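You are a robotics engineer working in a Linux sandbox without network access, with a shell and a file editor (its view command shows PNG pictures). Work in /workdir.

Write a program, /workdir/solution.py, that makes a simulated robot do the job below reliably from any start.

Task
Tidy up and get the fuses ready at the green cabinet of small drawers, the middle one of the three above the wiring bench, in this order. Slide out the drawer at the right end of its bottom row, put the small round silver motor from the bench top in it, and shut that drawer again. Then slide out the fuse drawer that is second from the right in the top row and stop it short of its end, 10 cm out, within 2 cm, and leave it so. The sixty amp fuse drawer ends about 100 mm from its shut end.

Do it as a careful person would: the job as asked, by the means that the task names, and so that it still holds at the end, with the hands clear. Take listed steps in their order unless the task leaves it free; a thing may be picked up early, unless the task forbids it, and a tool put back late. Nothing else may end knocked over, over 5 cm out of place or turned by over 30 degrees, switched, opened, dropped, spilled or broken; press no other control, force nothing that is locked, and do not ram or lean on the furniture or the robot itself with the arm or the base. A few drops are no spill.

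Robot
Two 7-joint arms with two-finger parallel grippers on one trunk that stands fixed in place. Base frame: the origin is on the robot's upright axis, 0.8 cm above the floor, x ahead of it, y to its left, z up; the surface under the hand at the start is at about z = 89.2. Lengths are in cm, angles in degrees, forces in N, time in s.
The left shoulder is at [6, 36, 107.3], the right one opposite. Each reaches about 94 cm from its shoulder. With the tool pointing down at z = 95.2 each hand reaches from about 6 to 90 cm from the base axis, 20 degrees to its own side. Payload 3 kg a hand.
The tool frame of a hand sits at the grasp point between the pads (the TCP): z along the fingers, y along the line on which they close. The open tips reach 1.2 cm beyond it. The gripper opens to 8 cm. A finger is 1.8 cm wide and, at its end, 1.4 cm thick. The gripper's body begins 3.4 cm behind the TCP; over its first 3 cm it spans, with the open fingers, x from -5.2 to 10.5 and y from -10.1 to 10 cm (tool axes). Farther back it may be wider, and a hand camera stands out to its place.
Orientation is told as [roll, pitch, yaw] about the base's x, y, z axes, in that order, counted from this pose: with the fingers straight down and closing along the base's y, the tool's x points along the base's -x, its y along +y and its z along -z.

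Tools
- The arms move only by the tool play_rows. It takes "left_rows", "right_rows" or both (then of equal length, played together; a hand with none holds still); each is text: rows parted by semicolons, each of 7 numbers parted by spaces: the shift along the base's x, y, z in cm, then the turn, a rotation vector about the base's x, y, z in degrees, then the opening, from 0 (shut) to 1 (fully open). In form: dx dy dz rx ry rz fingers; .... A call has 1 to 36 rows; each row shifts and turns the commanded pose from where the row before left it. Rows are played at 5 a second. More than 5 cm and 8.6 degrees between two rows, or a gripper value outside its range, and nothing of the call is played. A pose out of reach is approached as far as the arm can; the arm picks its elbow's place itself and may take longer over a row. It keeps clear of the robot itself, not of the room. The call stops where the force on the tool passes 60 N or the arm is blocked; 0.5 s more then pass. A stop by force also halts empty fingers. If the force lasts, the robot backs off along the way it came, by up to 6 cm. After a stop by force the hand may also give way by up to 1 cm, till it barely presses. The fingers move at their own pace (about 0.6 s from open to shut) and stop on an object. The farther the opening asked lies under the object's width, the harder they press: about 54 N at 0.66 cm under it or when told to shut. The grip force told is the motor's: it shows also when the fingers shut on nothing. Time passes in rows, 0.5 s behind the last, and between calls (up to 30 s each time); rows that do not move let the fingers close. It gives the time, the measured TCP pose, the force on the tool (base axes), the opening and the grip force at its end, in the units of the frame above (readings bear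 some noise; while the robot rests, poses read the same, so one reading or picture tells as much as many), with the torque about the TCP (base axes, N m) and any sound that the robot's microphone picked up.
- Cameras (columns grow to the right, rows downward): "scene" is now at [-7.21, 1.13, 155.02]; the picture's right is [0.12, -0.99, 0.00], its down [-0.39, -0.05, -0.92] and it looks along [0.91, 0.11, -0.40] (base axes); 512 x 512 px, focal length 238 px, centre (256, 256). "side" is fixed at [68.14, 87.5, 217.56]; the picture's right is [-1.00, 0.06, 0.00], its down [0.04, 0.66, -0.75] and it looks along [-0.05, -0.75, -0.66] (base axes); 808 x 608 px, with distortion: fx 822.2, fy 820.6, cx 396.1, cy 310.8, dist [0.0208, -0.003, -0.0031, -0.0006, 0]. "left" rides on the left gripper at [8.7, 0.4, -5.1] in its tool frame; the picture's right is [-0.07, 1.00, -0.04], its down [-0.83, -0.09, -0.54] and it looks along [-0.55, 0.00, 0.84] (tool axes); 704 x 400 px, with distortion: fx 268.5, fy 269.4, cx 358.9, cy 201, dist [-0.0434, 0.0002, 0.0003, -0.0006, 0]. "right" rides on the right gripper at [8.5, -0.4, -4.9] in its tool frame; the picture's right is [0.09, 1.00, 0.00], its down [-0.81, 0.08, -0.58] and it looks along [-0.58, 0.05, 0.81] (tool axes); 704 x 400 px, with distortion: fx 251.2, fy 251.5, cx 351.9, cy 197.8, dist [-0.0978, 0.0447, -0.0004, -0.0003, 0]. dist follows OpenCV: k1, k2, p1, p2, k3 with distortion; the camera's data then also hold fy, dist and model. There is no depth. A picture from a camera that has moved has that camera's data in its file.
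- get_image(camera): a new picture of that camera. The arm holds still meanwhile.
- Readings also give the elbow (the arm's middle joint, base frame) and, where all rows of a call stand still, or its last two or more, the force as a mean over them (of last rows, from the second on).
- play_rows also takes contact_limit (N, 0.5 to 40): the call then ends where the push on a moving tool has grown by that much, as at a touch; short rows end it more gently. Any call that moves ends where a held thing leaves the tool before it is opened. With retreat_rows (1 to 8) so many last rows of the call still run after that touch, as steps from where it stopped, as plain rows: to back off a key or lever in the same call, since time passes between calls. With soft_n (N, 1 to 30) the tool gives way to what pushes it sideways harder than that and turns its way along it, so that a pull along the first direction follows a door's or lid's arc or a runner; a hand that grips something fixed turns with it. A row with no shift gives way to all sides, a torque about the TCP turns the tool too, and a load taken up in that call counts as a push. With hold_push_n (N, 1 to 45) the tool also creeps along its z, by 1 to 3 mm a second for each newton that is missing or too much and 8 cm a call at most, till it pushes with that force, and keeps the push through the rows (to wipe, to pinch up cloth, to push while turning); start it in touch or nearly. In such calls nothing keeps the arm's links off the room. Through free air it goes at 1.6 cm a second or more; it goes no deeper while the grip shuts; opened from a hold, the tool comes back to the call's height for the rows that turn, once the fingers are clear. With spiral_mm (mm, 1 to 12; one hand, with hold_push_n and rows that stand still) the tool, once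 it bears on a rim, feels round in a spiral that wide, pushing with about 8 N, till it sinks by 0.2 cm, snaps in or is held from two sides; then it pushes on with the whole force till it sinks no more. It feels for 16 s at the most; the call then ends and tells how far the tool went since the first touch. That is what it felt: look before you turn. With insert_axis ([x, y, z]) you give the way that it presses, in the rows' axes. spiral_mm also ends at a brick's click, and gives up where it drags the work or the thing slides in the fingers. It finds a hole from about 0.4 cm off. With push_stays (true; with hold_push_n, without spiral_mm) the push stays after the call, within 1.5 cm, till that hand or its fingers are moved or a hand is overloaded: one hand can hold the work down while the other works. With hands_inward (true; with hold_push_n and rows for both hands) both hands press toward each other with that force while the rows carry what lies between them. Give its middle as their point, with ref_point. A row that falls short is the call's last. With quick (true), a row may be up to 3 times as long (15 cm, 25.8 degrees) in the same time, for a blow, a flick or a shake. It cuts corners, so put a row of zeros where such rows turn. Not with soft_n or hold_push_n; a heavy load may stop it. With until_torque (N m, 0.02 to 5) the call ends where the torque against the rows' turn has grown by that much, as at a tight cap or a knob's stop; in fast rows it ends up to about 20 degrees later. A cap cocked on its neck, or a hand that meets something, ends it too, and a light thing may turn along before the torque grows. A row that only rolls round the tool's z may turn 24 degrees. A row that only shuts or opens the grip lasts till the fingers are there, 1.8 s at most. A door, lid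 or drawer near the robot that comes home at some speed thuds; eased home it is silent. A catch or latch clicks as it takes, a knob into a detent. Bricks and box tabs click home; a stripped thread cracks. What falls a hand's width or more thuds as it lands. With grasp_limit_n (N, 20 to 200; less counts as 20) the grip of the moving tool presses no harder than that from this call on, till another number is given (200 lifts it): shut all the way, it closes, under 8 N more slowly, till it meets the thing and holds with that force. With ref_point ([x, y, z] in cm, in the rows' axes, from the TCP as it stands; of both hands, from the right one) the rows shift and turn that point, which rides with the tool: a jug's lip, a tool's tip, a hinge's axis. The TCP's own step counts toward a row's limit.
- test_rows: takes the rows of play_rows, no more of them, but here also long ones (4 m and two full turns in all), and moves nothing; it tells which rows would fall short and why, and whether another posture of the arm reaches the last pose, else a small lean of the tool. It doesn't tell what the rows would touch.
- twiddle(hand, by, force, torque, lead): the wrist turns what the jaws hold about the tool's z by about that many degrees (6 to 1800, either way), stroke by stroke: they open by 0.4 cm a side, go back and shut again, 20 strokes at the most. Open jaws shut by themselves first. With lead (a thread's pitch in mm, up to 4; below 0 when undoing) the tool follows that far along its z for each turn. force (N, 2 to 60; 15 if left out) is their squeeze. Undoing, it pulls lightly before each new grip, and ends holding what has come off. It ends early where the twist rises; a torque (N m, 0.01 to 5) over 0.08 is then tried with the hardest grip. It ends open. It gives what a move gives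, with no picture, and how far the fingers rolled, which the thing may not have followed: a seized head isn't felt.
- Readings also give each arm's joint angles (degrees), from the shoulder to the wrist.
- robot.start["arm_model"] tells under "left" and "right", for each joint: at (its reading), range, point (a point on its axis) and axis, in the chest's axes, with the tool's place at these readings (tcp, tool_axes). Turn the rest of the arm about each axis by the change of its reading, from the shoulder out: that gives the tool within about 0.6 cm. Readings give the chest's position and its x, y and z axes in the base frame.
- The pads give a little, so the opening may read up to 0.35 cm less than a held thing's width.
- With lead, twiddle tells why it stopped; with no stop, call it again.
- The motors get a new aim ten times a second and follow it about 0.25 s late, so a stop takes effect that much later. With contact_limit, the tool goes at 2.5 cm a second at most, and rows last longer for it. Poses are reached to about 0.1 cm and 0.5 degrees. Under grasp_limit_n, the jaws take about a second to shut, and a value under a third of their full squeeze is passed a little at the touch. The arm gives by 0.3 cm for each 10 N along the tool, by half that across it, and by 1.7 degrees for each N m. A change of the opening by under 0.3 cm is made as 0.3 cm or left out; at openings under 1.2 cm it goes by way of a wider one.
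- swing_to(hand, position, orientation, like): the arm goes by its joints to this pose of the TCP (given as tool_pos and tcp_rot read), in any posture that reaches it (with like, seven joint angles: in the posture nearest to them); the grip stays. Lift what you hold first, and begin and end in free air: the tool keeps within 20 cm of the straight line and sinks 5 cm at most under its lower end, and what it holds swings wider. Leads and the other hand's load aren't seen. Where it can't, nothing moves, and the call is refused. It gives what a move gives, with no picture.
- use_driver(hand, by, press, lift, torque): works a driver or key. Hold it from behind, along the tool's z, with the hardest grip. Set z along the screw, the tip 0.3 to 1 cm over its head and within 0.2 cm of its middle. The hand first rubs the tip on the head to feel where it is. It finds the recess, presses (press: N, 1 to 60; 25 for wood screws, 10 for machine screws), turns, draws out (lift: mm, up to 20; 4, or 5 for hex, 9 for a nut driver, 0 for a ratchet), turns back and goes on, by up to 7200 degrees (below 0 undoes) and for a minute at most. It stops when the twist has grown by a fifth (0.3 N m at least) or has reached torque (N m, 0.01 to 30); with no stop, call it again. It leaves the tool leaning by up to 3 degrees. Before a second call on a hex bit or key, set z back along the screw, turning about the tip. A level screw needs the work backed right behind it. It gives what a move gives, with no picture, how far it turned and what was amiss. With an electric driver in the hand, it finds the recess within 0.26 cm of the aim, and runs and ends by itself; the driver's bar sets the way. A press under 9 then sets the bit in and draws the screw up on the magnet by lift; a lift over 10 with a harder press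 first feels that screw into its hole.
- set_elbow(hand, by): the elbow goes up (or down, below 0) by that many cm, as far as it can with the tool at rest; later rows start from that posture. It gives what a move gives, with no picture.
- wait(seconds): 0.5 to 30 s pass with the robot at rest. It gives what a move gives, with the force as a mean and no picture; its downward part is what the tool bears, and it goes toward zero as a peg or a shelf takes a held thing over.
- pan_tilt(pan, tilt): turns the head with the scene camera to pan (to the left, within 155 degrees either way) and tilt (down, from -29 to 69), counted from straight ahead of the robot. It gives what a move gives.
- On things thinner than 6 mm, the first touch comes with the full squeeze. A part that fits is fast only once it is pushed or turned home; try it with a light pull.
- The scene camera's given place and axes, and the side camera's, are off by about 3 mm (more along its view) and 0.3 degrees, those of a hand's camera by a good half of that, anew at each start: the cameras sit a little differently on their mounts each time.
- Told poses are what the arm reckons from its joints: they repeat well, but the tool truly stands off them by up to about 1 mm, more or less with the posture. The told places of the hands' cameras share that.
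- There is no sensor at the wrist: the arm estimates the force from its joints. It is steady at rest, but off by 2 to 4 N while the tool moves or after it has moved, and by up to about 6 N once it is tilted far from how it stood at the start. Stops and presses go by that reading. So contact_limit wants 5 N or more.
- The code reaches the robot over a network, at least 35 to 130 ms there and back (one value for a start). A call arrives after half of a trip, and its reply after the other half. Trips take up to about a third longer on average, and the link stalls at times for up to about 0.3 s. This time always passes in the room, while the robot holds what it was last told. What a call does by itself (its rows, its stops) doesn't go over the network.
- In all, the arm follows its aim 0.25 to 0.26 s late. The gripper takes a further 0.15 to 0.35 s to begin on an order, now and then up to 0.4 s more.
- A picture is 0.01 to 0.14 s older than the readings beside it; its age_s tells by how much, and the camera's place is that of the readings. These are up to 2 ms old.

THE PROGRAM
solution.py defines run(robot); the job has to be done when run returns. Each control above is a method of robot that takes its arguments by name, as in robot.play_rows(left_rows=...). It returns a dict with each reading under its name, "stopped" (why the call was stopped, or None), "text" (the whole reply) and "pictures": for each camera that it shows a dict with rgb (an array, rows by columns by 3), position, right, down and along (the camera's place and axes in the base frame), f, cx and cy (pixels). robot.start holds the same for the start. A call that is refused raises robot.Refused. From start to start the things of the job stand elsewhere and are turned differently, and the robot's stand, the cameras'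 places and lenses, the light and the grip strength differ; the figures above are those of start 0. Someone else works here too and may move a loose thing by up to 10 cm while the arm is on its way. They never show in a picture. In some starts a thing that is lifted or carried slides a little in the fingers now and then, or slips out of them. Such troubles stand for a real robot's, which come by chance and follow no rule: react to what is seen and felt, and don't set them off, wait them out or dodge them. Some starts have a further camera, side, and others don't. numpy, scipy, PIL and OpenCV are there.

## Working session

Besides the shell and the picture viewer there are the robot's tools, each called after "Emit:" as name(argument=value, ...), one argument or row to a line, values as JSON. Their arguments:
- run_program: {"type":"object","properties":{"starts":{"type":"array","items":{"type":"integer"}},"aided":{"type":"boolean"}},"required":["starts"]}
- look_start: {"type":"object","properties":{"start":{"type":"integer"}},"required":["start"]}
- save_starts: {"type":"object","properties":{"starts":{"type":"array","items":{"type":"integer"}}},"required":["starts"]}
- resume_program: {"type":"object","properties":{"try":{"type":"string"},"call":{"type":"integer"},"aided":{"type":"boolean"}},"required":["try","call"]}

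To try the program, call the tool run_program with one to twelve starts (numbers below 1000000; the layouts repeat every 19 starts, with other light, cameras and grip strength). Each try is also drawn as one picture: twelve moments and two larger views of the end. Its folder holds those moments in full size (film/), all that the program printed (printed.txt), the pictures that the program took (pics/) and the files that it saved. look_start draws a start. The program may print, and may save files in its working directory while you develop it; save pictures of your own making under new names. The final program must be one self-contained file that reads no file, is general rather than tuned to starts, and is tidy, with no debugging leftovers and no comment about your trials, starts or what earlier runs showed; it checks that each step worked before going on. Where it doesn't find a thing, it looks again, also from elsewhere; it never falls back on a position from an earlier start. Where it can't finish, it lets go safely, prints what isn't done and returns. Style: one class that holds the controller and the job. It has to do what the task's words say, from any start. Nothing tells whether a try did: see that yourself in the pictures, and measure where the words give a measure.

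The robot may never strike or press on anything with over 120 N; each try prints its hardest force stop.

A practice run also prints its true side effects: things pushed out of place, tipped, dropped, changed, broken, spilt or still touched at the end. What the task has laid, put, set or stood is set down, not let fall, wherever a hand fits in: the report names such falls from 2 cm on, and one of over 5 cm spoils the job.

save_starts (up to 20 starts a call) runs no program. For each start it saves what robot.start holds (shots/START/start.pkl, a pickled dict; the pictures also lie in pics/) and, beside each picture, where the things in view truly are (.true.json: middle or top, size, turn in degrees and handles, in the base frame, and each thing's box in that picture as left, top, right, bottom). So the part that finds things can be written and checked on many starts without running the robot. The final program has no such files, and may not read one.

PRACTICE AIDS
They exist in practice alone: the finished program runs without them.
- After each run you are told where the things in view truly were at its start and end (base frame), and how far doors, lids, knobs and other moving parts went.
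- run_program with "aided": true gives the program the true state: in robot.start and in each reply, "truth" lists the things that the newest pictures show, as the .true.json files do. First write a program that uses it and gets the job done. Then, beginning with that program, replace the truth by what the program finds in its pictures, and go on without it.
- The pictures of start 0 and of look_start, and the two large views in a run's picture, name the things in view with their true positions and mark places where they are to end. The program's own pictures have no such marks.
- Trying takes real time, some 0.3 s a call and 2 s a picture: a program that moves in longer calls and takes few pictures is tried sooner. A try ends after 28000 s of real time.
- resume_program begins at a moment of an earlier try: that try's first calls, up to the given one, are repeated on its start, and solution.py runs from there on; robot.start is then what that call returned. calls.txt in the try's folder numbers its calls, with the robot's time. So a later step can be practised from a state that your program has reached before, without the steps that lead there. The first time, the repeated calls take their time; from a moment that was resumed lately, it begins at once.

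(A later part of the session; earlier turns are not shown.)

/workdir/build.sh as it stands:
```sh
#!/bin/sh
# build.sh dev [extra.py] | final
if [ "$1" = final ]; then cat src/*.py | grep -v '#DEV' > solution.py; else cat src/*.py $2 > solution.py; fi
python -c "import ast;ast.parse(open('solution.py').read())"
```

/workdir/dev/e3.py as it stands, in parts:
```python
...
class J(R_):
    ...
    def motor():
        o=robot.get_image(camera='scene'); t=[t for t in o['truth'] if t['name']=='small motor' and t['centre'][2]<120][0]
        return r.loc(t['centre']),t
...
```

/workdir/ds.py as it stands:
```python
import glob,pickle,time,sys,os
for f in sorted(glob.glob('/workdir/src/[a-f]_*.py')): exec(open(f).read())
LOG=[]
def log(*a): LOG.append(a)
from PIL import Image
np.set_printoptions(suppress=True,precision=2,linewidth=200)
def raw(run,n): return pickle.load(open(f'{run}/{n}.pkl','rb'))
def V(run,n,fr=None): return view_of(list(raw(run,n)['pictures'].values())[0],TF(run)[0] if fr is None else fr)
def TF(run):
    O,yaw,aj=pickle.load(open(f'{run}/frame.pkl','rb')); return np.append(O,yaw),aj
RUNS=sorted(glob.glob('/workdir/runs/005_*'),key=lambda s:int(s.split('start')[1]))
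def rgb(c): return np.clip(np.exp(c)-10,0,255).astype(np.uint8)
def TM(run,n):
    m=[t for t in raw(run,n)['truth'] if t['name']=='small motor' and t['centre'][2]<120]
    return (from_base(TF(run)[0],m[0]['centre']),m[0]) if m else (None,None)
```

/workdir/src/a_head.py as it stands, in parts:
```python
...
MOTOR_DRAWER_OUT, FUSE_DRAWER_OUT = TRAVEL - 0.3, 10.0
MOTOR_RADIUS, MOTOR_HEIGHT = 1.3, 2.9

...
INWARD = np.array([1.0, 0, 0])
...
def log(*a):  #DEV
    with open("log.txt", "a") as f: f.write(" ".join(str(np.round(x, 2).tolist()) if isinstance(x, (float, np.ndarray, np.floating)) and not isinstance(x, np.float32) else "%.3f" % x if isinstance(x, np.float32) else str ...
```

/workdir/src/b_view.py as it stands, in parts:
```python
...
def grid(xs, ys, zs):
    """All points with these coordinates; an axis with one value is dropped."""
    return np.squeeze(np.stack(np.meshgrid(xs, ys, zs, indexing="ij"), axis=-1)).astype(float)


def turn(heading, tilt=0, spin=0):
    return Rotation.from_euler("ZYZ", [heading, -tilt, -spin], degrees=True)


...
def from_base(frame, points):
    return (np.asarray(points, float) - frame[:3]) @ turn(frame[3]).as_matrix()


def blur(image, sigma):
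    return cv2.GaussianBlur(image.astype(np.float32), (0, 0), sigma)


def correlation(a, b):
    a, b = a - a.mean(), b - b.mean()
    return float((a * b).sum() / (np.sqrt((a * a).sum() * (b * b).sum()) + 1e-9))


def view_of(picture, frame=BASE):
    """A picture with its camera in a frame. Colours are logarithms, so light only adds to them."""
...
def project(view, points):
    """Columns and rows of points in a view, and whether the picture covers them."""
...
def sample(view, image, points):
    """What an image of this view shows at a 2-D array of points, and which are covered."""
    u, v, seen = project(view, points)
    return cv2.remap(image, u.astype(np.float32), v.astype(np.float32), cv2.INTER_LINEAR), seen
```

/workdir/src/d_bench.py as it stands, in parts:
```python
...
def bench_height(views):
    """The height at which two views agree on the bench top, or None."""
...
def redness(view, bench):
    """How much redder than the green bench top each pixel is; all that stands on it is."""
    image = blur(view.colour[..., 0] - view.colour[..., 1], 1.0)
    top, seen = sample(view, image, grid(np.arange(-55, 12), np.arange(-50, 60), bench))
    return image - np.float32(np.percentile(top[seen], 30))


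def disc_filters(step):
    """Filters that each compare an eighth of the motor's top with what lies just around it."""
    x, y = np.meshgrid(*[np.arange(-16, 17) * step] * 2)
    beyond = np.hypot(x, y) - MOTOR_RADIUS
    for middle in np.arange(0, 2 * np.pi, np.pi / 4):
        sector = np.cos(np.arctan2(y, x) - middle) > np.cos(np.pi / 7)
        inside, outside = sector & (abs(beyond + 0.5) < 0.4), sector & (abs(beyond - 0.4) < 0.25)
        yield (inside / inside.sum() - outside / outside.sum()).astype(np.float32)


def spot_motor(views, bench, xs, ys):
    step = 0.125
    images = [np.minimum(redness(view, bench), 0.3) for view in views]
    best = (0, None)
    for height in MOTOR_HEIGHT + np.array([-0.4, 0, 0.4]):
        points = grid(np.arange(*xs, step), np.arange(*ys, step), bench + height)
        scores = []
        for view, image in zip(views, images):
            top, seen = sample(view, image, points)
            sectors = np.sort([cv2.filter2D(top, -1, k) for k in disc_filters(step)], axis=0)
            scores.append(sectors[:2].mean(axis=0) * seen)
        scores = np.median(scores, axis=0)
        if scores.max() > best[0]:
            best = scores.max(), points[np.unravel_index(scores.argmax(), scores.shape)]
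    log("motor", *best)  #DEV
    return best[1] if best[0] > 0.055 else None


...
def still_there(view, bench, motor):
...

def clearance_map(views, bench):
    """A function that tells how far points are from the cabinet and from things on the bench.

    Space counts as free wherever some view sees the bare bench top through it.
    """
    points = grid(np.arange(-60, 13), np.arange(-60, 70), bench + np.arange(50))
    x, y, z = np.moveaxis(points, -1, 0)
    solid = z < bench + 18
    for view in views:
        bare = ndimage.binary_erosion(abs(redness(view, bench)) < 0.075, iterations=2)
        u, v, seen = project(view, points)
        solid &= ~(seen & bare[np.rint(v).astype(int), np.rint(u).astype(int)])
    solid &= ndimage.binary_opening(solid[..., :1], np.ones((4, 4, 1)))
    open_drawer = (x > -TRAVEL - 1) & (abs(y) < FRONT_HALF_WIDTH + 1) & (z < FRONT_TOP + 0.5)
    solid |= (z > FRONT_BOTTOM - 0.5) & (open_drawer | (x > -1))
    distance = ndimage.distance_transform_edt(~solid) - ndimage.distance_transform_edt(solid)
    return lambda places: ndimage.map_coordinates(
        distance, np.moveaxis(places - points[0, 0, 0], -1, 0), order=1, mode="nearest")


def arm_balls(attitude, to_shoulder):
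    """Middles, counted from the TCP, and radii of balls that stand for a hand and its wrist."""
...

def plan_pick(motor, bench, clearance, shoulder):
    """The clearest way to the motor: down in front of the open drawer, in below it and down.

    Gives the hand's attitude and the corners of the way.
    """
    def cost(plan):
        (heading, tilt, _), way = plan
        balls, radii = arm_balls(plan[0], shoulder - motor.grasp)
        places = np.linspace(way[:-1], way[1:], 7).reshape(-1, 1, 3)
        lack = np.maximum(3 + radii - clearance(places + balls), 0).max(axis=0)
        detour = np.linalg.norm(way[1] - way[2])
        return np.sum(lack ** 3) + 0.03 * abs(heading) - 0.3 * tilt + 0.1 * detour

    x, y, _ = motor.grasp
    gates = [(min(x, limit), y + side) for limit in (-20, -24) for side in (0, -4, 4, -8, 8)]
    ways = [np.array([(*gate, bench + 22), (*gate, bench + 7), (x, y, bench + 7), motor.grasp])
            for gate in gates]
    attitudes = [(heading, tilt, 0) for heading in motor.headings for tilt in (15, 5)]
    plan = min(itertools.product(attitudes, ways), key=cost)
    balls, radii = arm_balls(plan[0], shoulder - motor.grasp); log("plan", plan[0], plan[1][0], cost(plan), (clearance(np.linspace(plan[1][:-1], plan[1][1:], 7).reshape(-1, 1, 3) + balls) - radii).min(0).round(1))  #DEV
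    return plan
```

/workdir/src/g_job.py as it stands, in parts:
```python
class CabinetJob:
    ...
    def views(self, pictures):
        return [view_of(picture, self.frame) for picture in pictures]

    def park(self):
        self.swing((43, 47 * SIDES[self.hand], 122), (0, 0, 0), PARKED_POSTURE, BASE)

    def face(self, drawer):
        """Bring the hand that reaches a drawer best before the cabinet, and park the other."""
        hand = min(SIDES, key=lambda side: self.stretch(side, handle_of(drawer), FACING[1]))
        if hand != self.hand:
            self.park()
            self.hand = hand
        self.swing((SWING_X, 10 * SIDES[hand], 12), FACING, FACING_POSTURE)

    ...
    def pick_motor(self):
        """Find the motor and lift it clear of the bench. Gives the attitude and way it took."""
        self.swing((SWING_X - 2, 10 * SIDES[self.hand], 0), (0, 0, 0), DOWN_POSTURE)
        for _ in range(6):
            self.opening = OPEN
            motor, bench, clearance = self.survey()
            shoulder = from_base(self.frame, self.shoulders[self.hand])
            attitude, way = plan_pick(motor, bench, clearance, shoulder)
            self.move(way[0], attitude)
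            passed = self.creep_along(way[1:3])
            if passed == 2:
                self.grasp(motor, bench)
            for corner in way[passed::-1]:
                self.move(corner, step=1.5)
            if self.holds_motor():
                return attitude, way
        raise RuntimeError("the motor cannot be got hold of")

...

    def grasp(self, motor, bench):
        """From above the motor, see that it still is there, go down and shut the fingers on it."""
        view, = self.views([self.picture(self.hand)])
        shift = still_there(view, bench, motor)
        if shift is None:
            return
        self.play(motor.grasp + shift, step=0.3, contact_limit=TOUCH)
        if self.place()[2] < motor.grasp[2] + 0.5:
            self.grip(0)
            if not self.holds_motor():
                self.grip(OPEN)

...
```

```bash
cd /workdir && cat >> ds.py <<'E'
def W(run,n):
    o=raw(run,f'v{n}'); return view_of(list(o['pictures'].values())[0],o['frame'])
def WM(run,n):
    o=raw(run,f'v{n}'); m=[t for t in o.get('truth',[]) if t['name']=='small motor' and t['centre'][2]<120]
    return (from_base(o['frame'],m[0]['centre']),m[0]) if m else (None,None)
LIE=sorted(glob.glob('/workdir/runs/007_*'),key=lambda s:int(s.split('start')[1]))
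E
cat > tv2.py <<'E'
from ds import *
cols=[]
for run in LIE:
    ims=[]; c,m=WM(run,103); print(c,m)
    for n in range(101,107):
        if not os.path.exists(f'{run}/v{n}.pkl'): ims.append(np.zeros((130,260,3),np.uint8)); continue
        v=W(run,n); u,w,_=project(v,c); d=np.linalg.norm(c-v.position); r=260*4.5/d
        g=np.linspace(r,-r,130); M=[a.astype(np.float32) for a in np.meshgrid(u+g,w+g)]
        red=cv2.remap(redness(v,-40.2),*M,1)
        ims.append(np.hstack([rgb(cv2.remap(v.colour,*M,cv2.INTER_CUBIC)+.25),cv2.applyColorMap(np.clip((red+.05)/.35*255,0,255).astype(np.uint8),cv2.COLORMAP_JET)[...,::-1]]))
    cols.append(np.vstack(ims))
Image.fromarray(np.hstack(cols)).save('pics/a.png')
E
python tv2.py; grep -h "^plan\|^still\|^motor" runs/007_*/log.txt | cut -c1-150
```

```text
[-20.43   1.85 -39.26] {'name': 'small motor', 'centre': [60.6, -3.4, 90.5], 'size': [2.7, 2.6, 3.1], 'yaw': -48.0, 'tilt': 90, 'foot_top_z': [89.0, 92.0]}
[-27.62  -1.76 -39.18] {'name': 'small motor', 'centre': [50.3, -5.2, 91.2], 'size': [2.4, 2.4, 3.2], 'yaw': -147.0, 'tilt': 90, 'foot_top_z': [89.7, 92.8]}
[-31.64  -1.58 -38.81] {'name': 'small motor', 'centre': [47.7, -8.9, 91.0], 'size': [2.8, 2.7, 3.2], 'yaw': -66.0, 'tilt': 90, 'foot_top_z': [89.6, 92.4]}
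[-34.24  -5.01 -38.96] {'name': 'small motor', 'centre': [40.6, -0.6, 90.3], 'size': [2.6, 2.6, 2.9], 'yaw': 50.0, 'tilt': 90, 'foot_top_z': [89.0, 91.6]}
[-13.93   6.07 -39.26] {'name': 'small motor', 'centre': [66.5, 3.6, 90.3], 'size': [2.4, 2.4, 3.0], 'yaw': -66.0, 'tilt': 90, 'foot_top_z': [89.0, 91.5]}
[-28.32  13.43 -38.74] {'name': 'small motor', 'centre': [44.4, 14.5, 91.4], 'size': [2.8, 2.7, 2.8], 'yaw': -125.0, 'tilt': 90, 'foot_top_z': [89.5, 93.3]}
motor 0.150 [-16.62, 3.88, -37.35]
plan (0, 15, 0) [-20.0, 4.07, -18.65] -3.84 [6.5, 12.6, 2.3, 4.1, 5.9, 7.9, 9.8, 11.3, 11.6, 11.3, 10.0, 5.5, 9.1, 5.6, 6.1, 7.1, 5.0]
still 0.186 [0.12, 0.12, 0.0]
motor 0.126 [-17.12, 3.12, -37.5]
plan (30, 15, 0) [-20.0, 3.17, -18.0] -3.32 [6.3, 10.9, 3.4, 4.0, 5.1, 6.4, 8.0, 9.6, 11.1, 9.8, 8.2, 3.8, 8.3, 4.8, 5.5, 6.3, 8.9]
still 0.167 [0.0, 0.0, 0.0]
motor 0.152 [-13.88, 1.75, -37.75]
plan (15, 15, 0) [-20.0, 5.82, -18.65] -3.33 [5.0, 11.7, 3.1, 3.9, 4.9, 6.0, 7.3, 8.9, 10.5, 9.6, 8.8, 4.5, 9.2, 5.5, 6.0, 5.2, 2.9]
still 0.193 [0.38, 0.12, 0.0]
motor 0.113 [-18.75, 4.0, -37.7]
plan (-30, 15, 0) [-20.0, 4.08, -18.6] -3.48 [7.1, 14.3, 3.3, 5.0, 6.7, 8.5, 10.3, 10.7, 10.6, 10.8, 9.3, 4.1, 9.2, 5.2, 5.6, 7.0, 7.0]
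still 0.057 [-1.0, -3.0, 0.0]
motor 0.151 [-17.0, -2.25, -37.3]
plan (-75, 15, 0) [-20.0, -2.23, -18.6] -1.64 [3.7, 7.5, 2.5, 3.0, 3.5, 4.2, 5.3, 6.5, 7.7, 9.1, 9.1, 10.7, 4.0, 3.4, 2.5, 2.9, 6.7]
still 0.084 [0.38, -0.62, 0.0]
motor 0.163 [-13.0, 4.38, -37.4]
plan (0, 15, 0) [-20.0, 8.47, -18.3] -3.69 [7.7, 11.7, 4.2, 5.7, 7.3, 9.1, 10.9, 11.2, 10.7, 9.6, 7.9, 4.1, 9.7, 6.2, 6.7, 4.8, 5.8]
still 0.191 [0.25, 0.0, 0.0]
motor 0.127 [-18.25, 4.88, -37.75]
plan (0, 15, 0) [-20.0, 4.93, -18.65] -4.24 [7.3, 13.0, 2.5, 4.5, 6.5, 8.4, 10.4, 11.4, 11.8, 11.4, 10.1, 4.0, 9.1, 5.6, 6.1, 7.7, 6.0]
still 0.160 [0.25, 0.0, 0.0]
```

View /workdir/pics/a.png

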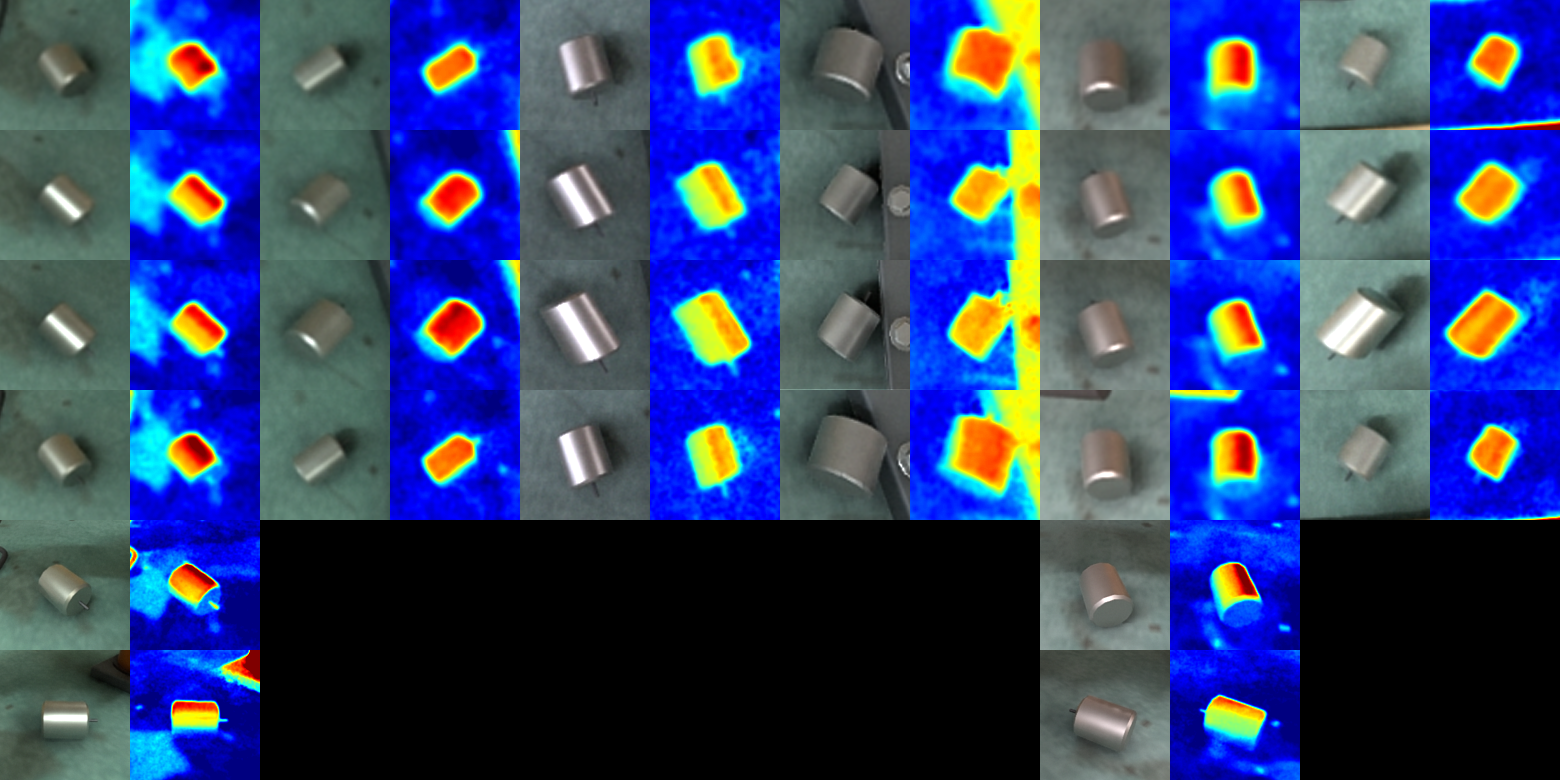

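```bash
cd /workdir && python - <<'E'
s=open('src/d_bench.py').read()
a=s.index('def spot_motor'); b=s.index('def clearance_map')
s=s[:a]+'''def spot_motor(views, bench):
    """The place just over the bench where most views show a lone patch of the motor's size."""
    step = 0.125
    images = [np.minimum(redness(view, bench), 0.2) for view in views]
    matches = []
    for height in (1.9, 2.4, 2.9):
        points = grid(np.arange(-52, 12, step), np.arange(-45, 50, step), bench + height)
        contrasts = []
        for view, image in zip(views, images):
            top, seen = sample(view, image, points)
            sectors = np.sort([cv2.filter2D(top, -1, k) for k in disc_filters(step)], axis=0)
            contrasts.append(sectors[:3].mean(axis=0) * seen)
        scores = np.median(contrasts, axis=0)
        matches.append((scores.max(), points[np.unravel_index(scores.argmax(), scores.shape)]))
        i, j = np.unravel_index(scores.argmax(), scores.shape); scores[max(i - 20, 0):i + 20, max(j - 20, 0):j + 20] = 0; log("second", scores.max(), points[np.unravel_index(scores.argmax(), scores.shape)])  #DEV
    score, place = max(matches, key=lambda match: match[0])
    log("motor", score, place)  #DEV
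    return place if score > 0.06 else None


def sky_in_motor(eye, points, middle, axis, radius):
    """Which of the rays from an eye through points a mirror cylinder sends upward."""
    rays = (points - eye) / np.linalg.norm(points - eye, axis=-1, keepdims=True)
    start_along, rays_along = (eye - middle) @ axis, rays @ axis + 1e-9
    start, across = eye - middle - start_along * axis, rays - rays_along[..., None] * axis
    a, b, c = np.sum(across ** 2, axis=-1) + 1e-9, across @ start, start @ start - radius ** 2
    root = np.sqrt(np.maximum(b * b - a * c, 0))
    side_in, side_out = (-b - root) / a, (-b + root) / a
    ends = np.sort([(sign * MOTOR_LENGTH / 2 - start_along) / rays_along for sign in (-1, 1)], axis=0)
    hit = np.maximum(side_in, ends[0]) < np.minimum(side_out, ends[1])
    side_normals = (start + side_in[..., None] * across) / radius
    normals = np.where((side_in > ends[0])[..., None], side_normals, axis)
    return hit & (rays[..., 2] > 2 * np.sum(rays * normals, axis=-1) * normals[..., 2])


def likeness(views, bench, place):
    """A function that tells how well a motor near this place matches the views.

    The motor looks green where it mirrors the bench, and redder where it mirrors the room.
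    """
    def match(middle, radius, heading):
        axis = np.array([0, 0, 1]) if heading is None else turn(heading).apply(INWARD)
        models = [sky_in_motor(view.position, points, middle, axis, radius) for view, _ in patches]
        return np.mean([correlation(blur(model, 1.2), patch)
                        for model, (_, patch) in zip(models, patches)] or [0])

    points = place + grid(np.arange(-2.8, 2.8, 0.1), np.arange(-2.8, 2.8, 0.1), 0)
    patches = [(view, sample(view, np.clip(redness(view, bench), 0.03, 0.17), points)[0])
               for view in views if project(view, place)[2]]
    return match


def maximise(function, start, steps):
    """The best value that a function takes near a start, and where."""
    simplex = start + np.vstack([np.zeros(len(steps)), np.diag(steps)])
    best = minimize(lambda x: -function(x), start, method="Nelder-Mead",
                    options={"initial_simplex": simplex, "xatol": 0.03, "fatol": 0.001})
    return -best.fun, best.x


def find_motor(views, bench):
    """The motor's middle and radius and, if it lies on its side, its heading; or None."""
    place = spot_motor(views, bench)
    if place is None:
        return None
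    match = likeness(views, bench, place)
    start = np.array([*place[:2], bench + MOTOR_RADIUS, MOTOR_RADIUS])
    steps = [0.4, 0.4, 0.4, -0.15]
    standing, upright = maximise(lambda p: match(p[:3], p[3], None), start, steps)
    heading = max(range(-90, 90, 10), key=lambda angle: match(start[:3], start[3], angle))
    lying, level = maximise(lambda p: match(p[:3], *p[3:]), np.append(start, heading), steps + [10])
    log("poses", standing, upright, lying, level)  #DEV
    if max(standing, lying) < 0.6:
        return None
    *middle, radius, heading = level if lying > standing else (*upright, None)
    return SimpleNamespace(middle=np.array(middle), radius=radius, heading=heading)


def motor_shift(view, bench, motor):
    """How far a close view shows the motor off its place, or None if it has gone from there."""
    def match_at(shift):
        return match(motor.middle + (*shift, 0), motor.radius, motor.heading)

    match = likeness([view], bench, motor.middle + (0, 0, 1))
    start = max(itertools.product(np.arange(-1.5, 1.6, 0.5), repeat=2), key=match_at)
    score, shift = maximise(match_at, np.array(start), [0.2, 0.2])
    log("still", score, shift)  #DEV
    return np.append(shift, 0) if score > 0.5 and np.linalg.norm(shift) < 1.2 else None


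'''+s[b:]
open('src/d_bench.py','w').write(s)
s=open('src/a_head.py').read()
s=s.replace("MOTOR_RADIUS, MOTOR_HEIGHT = 1.3, 2.9","MOTOR_RADIUS, MOTOR_LENGTH = 1.3, 3.0")
open('src/a_head.py','w').write(s)
E
cat > tv5.py <<'E'
from ds import *
def rep(name,vs,hs,c,m,fr):
    LOG.clear(); b=bench_height(vs[2:]); t=time.time(); M=find_motor(vs,b); t=time.time()-t
    L={l[0]:l[1:] for l in LOG}; sec=max([l[1:] for l in LOG if l[0]=='second'],key=lambda l:l[0])
    if M is None: print(name,'NONE',L); return
    LOG.clear(); [motor_shift(h,b,M) for h in hs]
    print(name,'%.3f/%.3f'%(L['motor'][0],sec[0]),sec[1][:2].round(),'st %.2f ly %.2f'%(L['poses'][0],L['poses'][2]),M.middle-c,'dr %.2f'%(M.radius-m['size'][0]/2),None if M.heading is None else (round(M.heading),round(m['yaw']-fr[3]+90)),[('%.2f'%l[1],l[2].round(2).tolist()) for l in LOG],round(t,1))
for run in RUNS:
    rep(run[-7:],[V(run,n) for n in ('a0','a1','b0','b1')],[V(run,'b3')],*TM(run,'b1'),TF(run)[0])
for run in LIE:
    rep(run[-7:],[W(run,n) for n in range(101,105)],[W(run,n) for n in range(105,108) if os.path.exists(f'{run}/v{n}.pkl')],*WM(run,103),raw(run,'v103')['frame'])
E
python tv5.py; sed 's/, /,/g' runs/007_start5/log.txt | sed -n '/plan (-75/,+14p' | cut -c1-200
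```

```text
_start0 0.123/0.036 [-15.  50.] st 0.94 ly 0.90 [-0.46  0.   -0.3 ] dr 0.14 None [('0.86', [0.07, 0.07])] 2.0
_start2 0.142/0.025 [-14.  49.] st 0.96 ly 0.91 [-0.25  0.34 -0.5 ] dr 0.15 None [('0.92', [0.44, -0.04])] 2.0
_start3 0.123/0.021 [-12.  30.] st 0.95 ly 0.90 [ 0.03 -0.22 -0.09] dr 0.02 None [('0.97', [0.19, 0.09])] 2.0
_start5 0.116/0.026 [-12. -36.] st 0.96 ly 0.91 [ 0.01  0.2  -0.73] dr 0.05 None [('0.95', [0.49, -0.02])] 1.9
_start6 0.147/0.038 [-42.  37.] st 0.97 ly 0.90 [ 0.12 -0.14 -0.62] dr 0.05 None [('0.98', [0.29, 0.02])] 1.9
_start8 0.129/0.027 [-13. -36.] st 0.95 ly 0.88 [-0.37 -0.05 -0.41] dr 0.06 None [('0.96', [0.16, -0.01])] 1.9
_start9 0.125/0.022 [-12.  30.] st 0.93 ly 0.89 [-0.    0.01 -0.01] dr 0.03 None [('0.95', [0.14, -0.06])] 1.9
start10 0.105/0.020 [-13. -36.] st 0.91 ly 0.90 [-0.5   0.05 -0.5 ] dr 0.14 None [('0.51', [-3.82, 1.94])] 2.0
start11 0.108/0.032 [-12. -40.] st 0.95 ly 0.91 [-0.1   0.09 -0.4 ] dr 0.05 None [('0.97', [0.39, 0.02])] 1.9
start12 0.126/0.025 [-13. -36.] st 0.96 ly 0.90 [ 0.16  0.08 -0.38] dr 0.08 None [('0.95', [0.16, -0.08])] 2.0
start13 0.112/0.023 [-13. -36.] st 0.91 ly 0.89 [-0.17 -0.02 -0.21] dr 0.18 None [('0.81', [0.04, 0.02])] 2.0
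start14 0.142/0.037 [-28. -39.] st 0.98 ly 0.91 [-0.12 -0.17 -0.51] dr 0.03 None [('0.99', [0.27, -0.1])] 2.0
_start0 0.060/0.034 [-15.  50.] st 0.91 ly 0.94 [-0.36 -0.17 -0.66] dr 0.48 (46, 45) [('0.95', [-0.0, 0.02]), ('0.91', [0.28, 0.35]), ('0.94', [-0.14, -0.26])] 1.9
_start2 0.080/0.035 [-16.  50.] st 0.88 ly 0.95 [-0.24  0.35 -0.7 ] dr 0.37 (-53, -52) [] 2.0
_start5 NONE {'second': (np.float32(0.03030838), array([-12.38, -39.5 , -37.7 ])), 'motor': (np.float32(0.05760307), array([-31.62,  -1.38, -38.7 ]))}
_start6 0.073/0.040 [-42.  37.] st 0.71 ly 0.65 [ 0.01 -1.85 -1.02] dr 1.47 None [] 1.9
_start8 0.098/0.029 [-13. -40.] st 0.92 ly 0.98 [-0.73 -0.18 -0.51] dr 0.35 (15, 17) [('0.98', [-0.06, 0.05]), ('0.94', [0.31, 0.44]), ('0.97', [0.16, -0.32])] 1.9
start12 0.097/0.024 [-12. -36.] st 0.94 ly 0.98 [ 0.13  0.2  -0.45] dr 0.38 (-36, -37) [] 1.8
plan (-75,15,0) [-20.0,-2.23,-18.6] -1.64 [3.7,7.5,2.5,3.0,3.5,4.2,5.3,6.5,7.7,9.1,9.1,10.7,4.0,3.4,2.5,2.9,6.7]
play r 55.0 [-19.96,-2.19,-18.64] (-75,15,0) err 0.07 F [1.5,-0.5,-0.5] w 8.0 q [22,9,9,100,-16,75,111] e [17,-29,137] 
play r 61.6 [-20.03,-2.22,-33.58]  err 0.04 F [1.5,0.2,0.3] w 8.0 q [22,17,7,111,-20,56,117] e [21,-28,135] 
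play r 63.5 [-16.95,-2.28,-33.65]  err 0.09 F [0.7,0.2,-1.0] w 8.0 q [22,21,7,105,-20,58,115] e [23,-27,133] 
PIC 13
still 0.084 [0.38,-0.62,0.0]
play r 67.4 [-16.46,-2.87,-38.28]  err 0.06 F [1.4,0.0,-0.6] w 8.0 q [22,25,6,106,-22,53,116] e [25,-27,132] 
play r 68.8 [-16.46,-2.85,-38.29]  err 0.02 F [1.5,-0.2,-0.6] w 2.7 q [22,25,6,106,-22,53,116] e [25,-27,132] 
play r 70.1 [-16.89,-2.29,-33.62]  err 0.06 F [1.6,0.0,-2.6] w 2.7 q [22,21,6,105,-20,58,115] e [23,-27,133] 
play r 71.3 [-19.95,-2.17,-33.48]  err 0.14 F [0.7,-0.5,-1.5] w 2.7 q [23,17,7,111,-20,56,117] e [21,-28,135] 
play r 73.9 [-20.01,-2.26,-18.6]  err 0.03 F [2.1,0.3,-1.2] w 2.7 q [23,9,8,100,-16,75,110] e [17,-29,137] 
play r 76.7 [-23.94,3.95,-16.66] (0,15,0) err 0.1 F [0.4,1.7,-1.6] w 2.7 q [23,-1,12,114,-10,55,40] e [12,-31,139] 
play r 80.7 [-17.02,5.02,-16.57] (24.784677135583127,75.15750845523128,0) err 0.04 F [3.8,3.3,-2.1] w 2.7 q [-53,31,89,121,-144,29,118] e [22,-44,134] 
play r 82.1 [-17.02,5.03,-16.57]  err 0.01 F [3.6,3.5,-1.5] w 8.0 q [-53,31,89,121,-144,29,118] e [22,-44,134] 
play r 88.7 [-26.06,3.96,-16.58] (0,0,0) err 0.07 F [2.4,0.2,0.2] w 8.0 q [-42,34,94,104,-34,80,58] e [24,-41,133] 
```

```bash
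cd /workdir && python - <<'E'
s=open('src/d_bench.py').read()
a=s.index('def disc_filters'); b=s.index('def maximise')
s=s[:a]+'''def patch_filters(step):
    """Filters that each compare an eighth of a motor-sized patch with what lies around it."""
    x, y = np.meshgrid(*[np.arange(-18, 19) * step] * 2)
    out = np.hypot(x, y) / MOTOR_RADIUS
    for middle in np.arange(0, 2 * np.pi, np.pi / 4):
        sector = np.cos(np.arctan2(y, x) - middle) > np.cos(np.pi / 7)
        inside, outside = sector & (out > 0.35) & (out < 0.8), sector & (out > 1.35) & (out < 1.75)
        yield (inside / inside.sum() - outside / outside.sum()).astype(np.float32)


def lone_patches(views, bench):
    """Places just over the bench where most views show a thing of the motor's size, best first."""
    step = 0.125
    points = grid(np.arange(-52, 12, step), np.arange(-45, 50, step), bench + np.arange(1.8, 3, 0.5))
    contrasts = []
    for view in views:
        image = np.minimum(redness(view, bench), 0.2)
        layers = [sample(view, image, layer) for layer in np.moveaxis(points, 2, 0)]
        tops, seen = (np.dstack(part) for part in zip(*layers))
        sectors = np.sort([cv2.filter2D(tops, -1, kernel) for kernel in patch_filters(step)], axis=0)
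        contrasts.append(sectors[:3].mean(axis=0) * seen)
    scores = np.median(contrasts, axis=0)
    while scores.max() > 0.045 - TH:
        place = points[np.unravel_index(scores.argmax(), scores.shape)]
        log("patch", scores.max(), place)  #DEV
        yield place
        scores[np.linalg.norm(points - place, axis=-1) < 3] = 0


def is_silver(views, bench, place):
    """Whether the thing at a place is neither dark nor strongly coloured."""
    near, around = (place + grid(*[np.linspace(-half, half, 20)] * 2, 0) for half in (0.8, 4))
    tints = []
    for view in views:
        own, seen = sample(view, view.grey, near)
        if seen.all():
            lightness = np.mean(own) - np.median(sample(view, view.grey, around)[0])
            tints.append((lightness, np.mean(sample(view, redness(view, bench), near)[0])))
    lightness, red = np.median(tints or [(-1, 0)], axis=0)
    log("silver", lightness, red)  #DEV
    return lightness > -0.15 and red < 0.4


def motor_picture(eye, points, middle, axis, radius):
    """How much of the room, rather than of the bench, a shiny cylinder mirrors along these rays."""
    rays = (points - eye) / np.linalg.norm(points - eye, axis=-1, keepdims=True)
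    start_along, rays_along = (eye - middle) @ axis, rays @ axis + 1e-9
    start, across = eye - middle - start_along * axis, rays - rays_along[..., None] * axis
    a, b, c = np.sum(across ** 2, axis=-1) + 1e-9, across @ start, start @ start - radius ** 2
    root = np.sqrt(np.maximum(b * b - a * c, 0))
    side_in, side_out = (-b - root) / a, (-b + root) / a
    ends = np.sort([(half * MOTOR_LENGTH - start_along) / rays_along for half in (-0.5, 0.5)], axis=0)
    hit = np.maximum(side_in, ends[0]) < np.minimum(side_out, ends[1])
    side_normals = (start + side_in[..., None] * across) / radius
    normals = np.where((side_in > ends[0])[..., None], side_normals, axis)
    rise = rays[..., 2] - 2 * np.sum(rays * normals, axis=-1) * normals[..., 2]
    return blur(hit * np.clip(RA + RB * rise, 0, 1), 1.3)


def likeness(views, bench, place):
    """A function that tells how well a motor near this place, by its pose, matches the views."""
    def match(middle, radius, heading):
        axis = np.array([0, 0, 1]) if heading is None else turn(heading).apply(INWARD)
        scores = [correlation(motor_picture(eye, points, middle, axis, radius)[usable], red[usable])
                  for eye, red, usable in patches]
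        oddness = (radius - MOTOR_RADIUS) ** 2 + 0.1 * (middle[2] - bench - MOTOR_RADIUS) ** 2
        return np.mean(scores or [0]) - 0.5 * oddness

    wide = place + grid(np.arange(-8, 8, 0.1), np.arange(-8, 8, 0.1), 0)
    inner = np.s_[52:-52, 52:-52]
    points, patches = wide[inner], []
    for view in views:
        red, seen = sample(view, redness(view, bench), wide)
        other_things = ndimage.grey_opening(red, size=45) > 0.075
        usable = (seen & ~other_things)[inner]
        if usable.mean() > 0.5:
            patches.append((view.position, np.maximum(red[inner], 0.03), usable))
    return match


TH=0;RA,RB=.6,.8  #DEV
'''+s[b:]
a=s.index('def find_motor'); b=s.index('def motor_shift')
s=s[:a]+'''def fit_motor(views, bench, place):
    """The motor's middle and radius and, if it lies on its side, its heading; or None."""
    match = likeness(views, bench, place)
    start, steps = np.array([*place[:2], bench + MOTOR_RADIUS, MOTOR_RADIUS]), [0.4, 0.4, 0.4, -0.15]
    standing, upright = maximise(lambda p: match(p[:3], p[3], None), start, steps)
    heading = max(range(-90, 90, 10), key=lambda angle: match(start[:3], start[3], angle))
    lying, level = maximise(lambda p: match(p[:3], *p[3:]), np.append(start, heading), steps + [10])
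    log("poses", standing, upright, lying, level)  #DEV
    if max(standing, lying) < 0.65:
        return None
    *middle, radius, heading = level if lying > standing else (*upright, None)
    return SimpleNamespace(middle=np.array(middle), radius=radius, heading=heading)


def find_motor(views, bench):
    places = (place for place in lone_patches(views, bench) if is_silver(views, bench, place))
    return next(filter(None, (fit_motor(views, bench, place) for place in places)), None)


'''+s[b:]
open('src/d_bench.py','w').write(s)
E
cat > tv5.py <<'E'
import ds
from ds import *
ds.TH=.01
def rep(name,vs,hs,c,m,fr):
    LOG.clear(); b=bench_height(vs[2:]); t=time.time(); ps=list(lone_patches(vs,b)); t=time.time()-t; sc=[l[1] for l in LOG]
    LOG.clear(); [is_silver(vs,b,p) for p in ps]; print(name,round(t,1),' | '.join('%.3f %d,%d l%.2f r%.2f'%(s,*p[:2],*l[1:]) for s,p,l in list(zip(sc,ps,LOG))[:4]))
    o=''
    for ds.RA,ds.RB in ((.5,.6),(.7,1),(.6,.8)):
        LOG.clear(); M=fit_motor(vs,b,ps[0]); o+='%.2f/%.2f '%(LOG[0][1],LOG[0][3])
    LOG.clear(); [motor_shift(h,b,M) for h in hs]
    print('     ',o,M.middle-c,'dr %.2f'%(M.radius-m['size'][0]/2),None if M.heading is None else (round(M.heading),round(m['yaw']-fr[3]+90)),[('%.2f'%l[1],l[2].round(2).tolist()) for l in LOG])
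for run in RUNS:
    rep(run[-7:],[V(run,n) for n in ('a0','a1','b0','b1')],[V(run,'b3')],*TM(run,'b1'),TF(run)[0])
for run in LIE:
    rep(run[-7:],[W(run,n) for n in range(101,105)],[W(run,n) for n in range(105,108) if os.path.exists(f'{run}/v{n}.pkl')],*WM(run,103),raw(run,'v103')['frame'])
E
python tv5.py
```

```text
_start0 1.9 0.147 -16,4 l0.16 r0.26 | 0.048 -15,49 l-0.44 r0.13
      0.96/0.90 0.96/0.90 0.96/0.89  [-0.44 -0.01 -0.26] dr -0.02 None [('0.96', [0.09, 0.05])]
_start2 1.9 0.171 -14,1 l0.10 r0.26 | 0.036 -14,49 l-0.43 r0.08
      0.97/0.87 0.97/0.87 0.97/0.87  [-0.24  0.33 -0.47] dr 0.06 None [('0.97', [0.47, -0.04])]
_start3 2.0 0.145 -19,3 l-0.00 r0.21
      0.96/0.90 0.96/0.90 0.96/0.91  [ 0.02 -0.23 -0.04] dr -0.04 None [('0.98', [0.17, 0.09])]
_start5 2.0 0.142 -18,3 l0.07 r0.21 | 0.035 -12,-36 l-1.26 r0.44
      0.96/0.88 0.96/0.88 0.96/0.88  [ 0.    0.18 -0.7 ] dr -0.04 None [('0.97', [0.51, -0.01])]
_start6 2.0 0.170 -13,4 l-0.18 r0.23 | 0.043 -42,36 l-0.20 r0.17
      0.98/0.89 0.97/0.89 0.97/0.89  [ 0.03 -0.15 -0.48] dr -0.02 None [('0.98', [0.22, 0.04])]
_start8 2.1 0.148 -18,4 l0.04 r0.20 | 0.041 -13,-36 l-1.02 r0.48
      0.96/0.83 0.96/0.83 0.96/0.86  [-0.38 -0.09 -0.34] dr 0.01 None [('0.97', [0.13, 0.03])]
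_start9 2.0 0.145 -17,4 l0.00 r0.21
      0.95/0.85 0.95/0.85 0.95/0.85  [ 0.02  0.   -0.02] dr -0.03 None [('0.97', [0.15, -0.08])]
start10 1.9 0.130 -16,4 l0.05 r0.24 | 0.045 -31,-34 l-0.57 r0.25
      0.93/0.88 0.93/0.89 0.93/0.89  [-0.51 -0.01 -0.39] dr -0.03 None [('0.49', [-3.75, 1.99])]
start11 2.0 0.123 -18,4 l0.10 r0.18 | 0.050 -31,-34 l-0.55 r0.20 | 0.042 -12,-39 l-1.32 r0.47 | 0.036 -12,-36 l-1.06 r0.46
      0.95/0.87 0.95/0.86 0.95/0.86  [-0.13  0.08 -0.3 ] dr -0.01 None [('0.98', [0.3, 0.02])]
start12 2.0 0.151 -17,3 l0.08 r0.23
      0.96/0.91 0.96/0.91 0.96/0.91  [ 0.08  0.05 -0.24] dr -0.02 None [('0.97', [0.07, -0.05])]
start13 2.0 0.135 -17,3 l0.18 r0.25
      0.94/0.88 0.94/0.87 0.94/0.89  [-0.14 -0.06 -0.15] dr 0.01 None [('0.94', [0.06, 0.05])]
start14 2.0 0.182 -15,0 l-0.05 r0.23 | 0.048 -28,-39 l-0.36 r0.23 | 0.038 -29,-36 l-0.44 r0.25 | 0.037 -12,-36 l-1.15 r0.52
      0.98/0.89 0.98/0.89 0.98/0.89  [-0.12 -0.18 -0.44] dr -0.06 None [('0.99', [0.21, -0.09])]
_start0 2.0 0.121 -21,2 l0.40 r0.22 | 0.048 -15,49 l-0.51 r0.14
      0.86/0.94 0.86/0.95 0.86/0.94  [-0.36 -0.21 -0.19] dr 0.05 (44, 45) [('0.94', [0.0, 0.08]), ('0.95', [0.21, 0.44]), ('0.94', [-0.07, -0.21])]
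_start2 1.9 0.153 -27,-1 l0.13 r0.23 | 0.045 -15,49 l-0.53 r0.12
      0.84/0.96 0.84/0.96 0.84/0.96  [-0.29  0.37 -0.37] dr 0.10 (-49, -52) []
_start5 2.1 0.124 -31,-1 l0.59 r0.17 | 0.040 -12,-39 l-1.27 r0.44 | 0.037 -12,-36 l-1.16 r0.42
      0.85/0.94 0.85/0.95 0.85/0.95  [-0.   -0.01 -0.57] dr 0.03 (23, 24) []
_start6 2.0 0.101 -34,-5 l0.20 r0.20 | 0.046 -42,37 l-0.26 r0.17 | 0.037 -26,-35 l-0.52 r0.24
      0.88/0.94 0.88/0.95 0.88/0.95  [-0.01 -0.29 -0.36] dr 0.10 (-35, 143) []
_start8 2.2 0.148 -14,5 l0.01 r0.21 | 0.041 -32,-34 l-0.57 r0.20 | 0.038 -13,-36 l-1.14 r0.54 | 0.037 -12,-39 l-1.42 r0.62
      0.86/0.97 0.85/0.97 0.85/0.97  [-0.67 -0.22 -0.27] dr 0.10 (14, 17) [('0.94', [-0.03, 0.04]), ('0.94', [0.3, 0.47]), ('0.94', [0.14, -0.35])]
start12 2.0 0.168 -28,13 l0.28 r0.21
      0.91/0.95 0.91/0.96 0.91/0.96  [ 0.12  0.2  -0.06] dr -0.01 (-32, -37) []
```

```bash
cd /workdir && python - <<'E'
s=open('src/d_bench.py').read()
s=s.replace("0.045 - TH","0.06").replace("lightness > -0.15","lightness > -0.35").replace("RA + RB * rise","0.6 + 0.8 * rise").replace("TH=0;RA,RB=.6,.8  #DEV\n","").replace("if score > 0.5 and np.linalg.norm(shift)","if score > 0.7 and np.linalg.norm(shift)")
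a=s.index('def plan_pick')
s=s[:a]+'''def plan_pick(motor, bench, clearance, shoulder):
    """The clearest way to the motor: down in front of the open drawer, in below it, and down.

    Gives the hand's attitude and the four corners of the way.
    """
    def askew(heading):
        return 0 if motor.heading is None else abs((heading - motor.heading + 90) % 180 - 90)

    def cost(plan):
        (heading, tilt, _), way = plan
        balls, radii = arm_balls(plan[0], shoulder - motor.middle)
        places = np.linspace(way[:-1], way[1:], 7).reshape(-1, 1, 3)
        lack = np.maximum(3 + radii - clearance(places + balls), 0).max(axis=0)
        effort = 0.03 * abs(heading) - 0.3 * tilt + 0.1 * np.linalg.norm(way[1] - way[2])
        return np.sum(lack ** 3) + 0.03 * askew(heading) ** 2 + effort

    x, y, _ = motor.middle
    grasp = (x, y, bench + (2.45 if motor.heading is None else 1.9))
    gates = [(min(x, limit), y + side) for limit in (-20, -24) for side in (0, -4, 4, -8, 8)]
    ways = [np.array([(*gate, bench + 22), (*gate, bench + 7), (x, y, bench + 7), grasp])
            for gate in gates]
    headings = np.sign(shoulder[1]) * np.arange(-110, 70, 10)
    attitudes = [(heading, tilt, 0) for heading in headings if askew(heading) < 30 for tilt in (15, 5)]
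    plan = min(itertools.product(attitudes, ways), key=cost)
    balls, radii = arm_balls(plan[0], shoulder - motor.middle); c = (clearance(np.linspace(plan[1][:-1], plan[1][1:], 7).reshape(-1, 1, 3) + balls) - radii).min(0); log("plan", np.array(plan[0]), plan[1][0], cost(plan), c.min(), c.argmin())  #DEV
    return plan
'''
open('src/d_bench.py','w').write(s)
s=open('src/g_job.py').read()
s=s.replace("self.grasp(motor, bench)","self.grasp(motor, bench, way[3])").replace("def grasp(self, motor, bench):","def grasp(self, motor, bench, place):").replace("still_there(","motor_shift(").replace("motor.grasp","place")
s=s.replace('''        if hand != self.hand:
            self.park()
''','''        if hand != self.hand:
            self.park()
''')
open('src/g_job.py','w').write(s)
E
cat > tv8.py <<'E'
from ds import *
for run in LIE:
    vs=[W(run,n) for n in range(101,105)]; fr=raw(run,'v103')['frame']; b=bench_height(vs[2:]); M=find_motor(vs,b)
    cl=clearance_map(vs+[view_of(raw(run,'v1')['pictures']['scene'],fr)],b)
    for sg in (1,-1):
        LOG.clear(); plan_pick(M,b,cl,from_base(fr,[6,36*sg,107.3])); print(run[-7:],sg,np.sign(fr[1]),M.middle,round(M.heading),*LOG[0][1:])
E
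python tv8.py; ./build.sh dev
cat > st.py <<'E'
import sys,glob,re
import numpy as np
for run in sorted(glob.glob(f'/workdir/runs/{sys.argv[1]}_*'),key=lambda s:int(re.findall(r'start(\d+)',s)[0])):
    L=open(run+'/log.txt').read().splitlines()
    g=lambda k:[l[len(k)+1:] for l in L if l.startswith(k+' ')]
    e=[eval(re.search(r' e (\[.*?\])',l)[1]) for l in L if l.startswith(('play','swing'))]
    sw=[eval(re.search(r' q (\[.*?\])',l)[1])[0] for l in L if l.startswith('swing')][2:]
    stops=[re.sub(r'stopped in row \d+ \(\w+ hand\): ','',l[l.rindex(']')+2:])[4:22]+re.search(r'\[.*?\]',l)[0].replace(' ','') for l in L if l.startswith('play') and len(l)-l.rindex(']')>4]
    F=max(np.linalg.norm(eval(re.search(r' F (\[.*?\])',l)[1])) for l in L if l.startswith('play'))
    print(run.split('start')[1],'grn %.3f'%min(eval(g('green')[-1])),'emin',min(x[2] for x in e),'sw',sw,'F%.0f'%F,'out',[' '.join(o.split()[2:]) for o in g('out')],'patch',[p.split()[0] for p in g('patch')],'pose',[(p.split()[0]+'/'+p.split('] ')[1].split()[0]) for p in g('poses')],'plan',[p.replace('.0,',',').replace(', ',',') for p in g('plan')],'still',g('still'),'add',g('added'),stops)
E
```

```text
_start0 1 -1.0 [-20.79   1.65 -39.45] 44 [40.  5.  0.] [-20.79   1.65 -18.6 ] 5.083428113594073 1.3211858243945174 11
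_start0 -1 -1.0 [-20.79   1.65 -39.45] 44 [40.  5.  0.] [-20.79   1.65 -18.6 ] 5.083437184367597 1.3211858243945174 11
_start2 1 -1.0 [-27.91  -1.39 -39.55] -49 [-70.   5.   0.] [-27.91   2.61 -18.55] 24.81092634169607 1.0415508886804417 2
_start2 -1 -1.0 [-27.91  -1.39 -39.55] -49 [-60.   5.   0.] [-27.91   2.61 -18.55] 50.35471184111714 0.20173157400339337 2
_start5 1 -1.0 [-31.64  -1.59 -39.38] 23 [30.  5.  0.] [-31.64  -1.59 -18.6 ] 505.4652148507317 -3.7943504519271976 2
_start5 -1 -1.0 [-31.64  -1.59 -39.38] 23 [30.  5.  0.] [-31.64  -1.59 -18.6 ] 545.2833054449856 -3.7943504519271976 2
_start6 1 1.0 [-34.26  -5.3  -39.33] -35 [-60.  15.   0.] [-34.26  -5.3  -18.5 ] 634.5842622242866 -3.6694031920852757 2
_start6 -1 1.0 [-34.26  -5.3  -39.33] -35 [-60.  15.   0.] [-34.26  -5.3  -18.5 ] 654.0615308393335 -3.6694031920852757 2
_start8 1 -1.0 [-14.6    5.85 -39.53] 14 [10. 15.  0.] [-20.     5.85 -18.7 ] -3.0664791839305017 4.798134874855622 2
_start8 -1 -1.0 [-14.6    5.85 -39.53] 14 [10. 15.  0.] [-20.     5.85 -18.7 ] -3.0664791839305017 4.798134874855622 2
start12 1 1.0 [-28.2   13.63 -38.81] -32 [-40.   5.   0.] [-28.2   13.63 -18.05] 118.0813363121196 -0.9577233303365174 11
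start12 -1 1.0 [-28.2   13.63 -38.81] -32 [-40.   5.   0.] [-28.2   13.63 -18.05] 117.9872218481944 -0.9577233303365174 11
```

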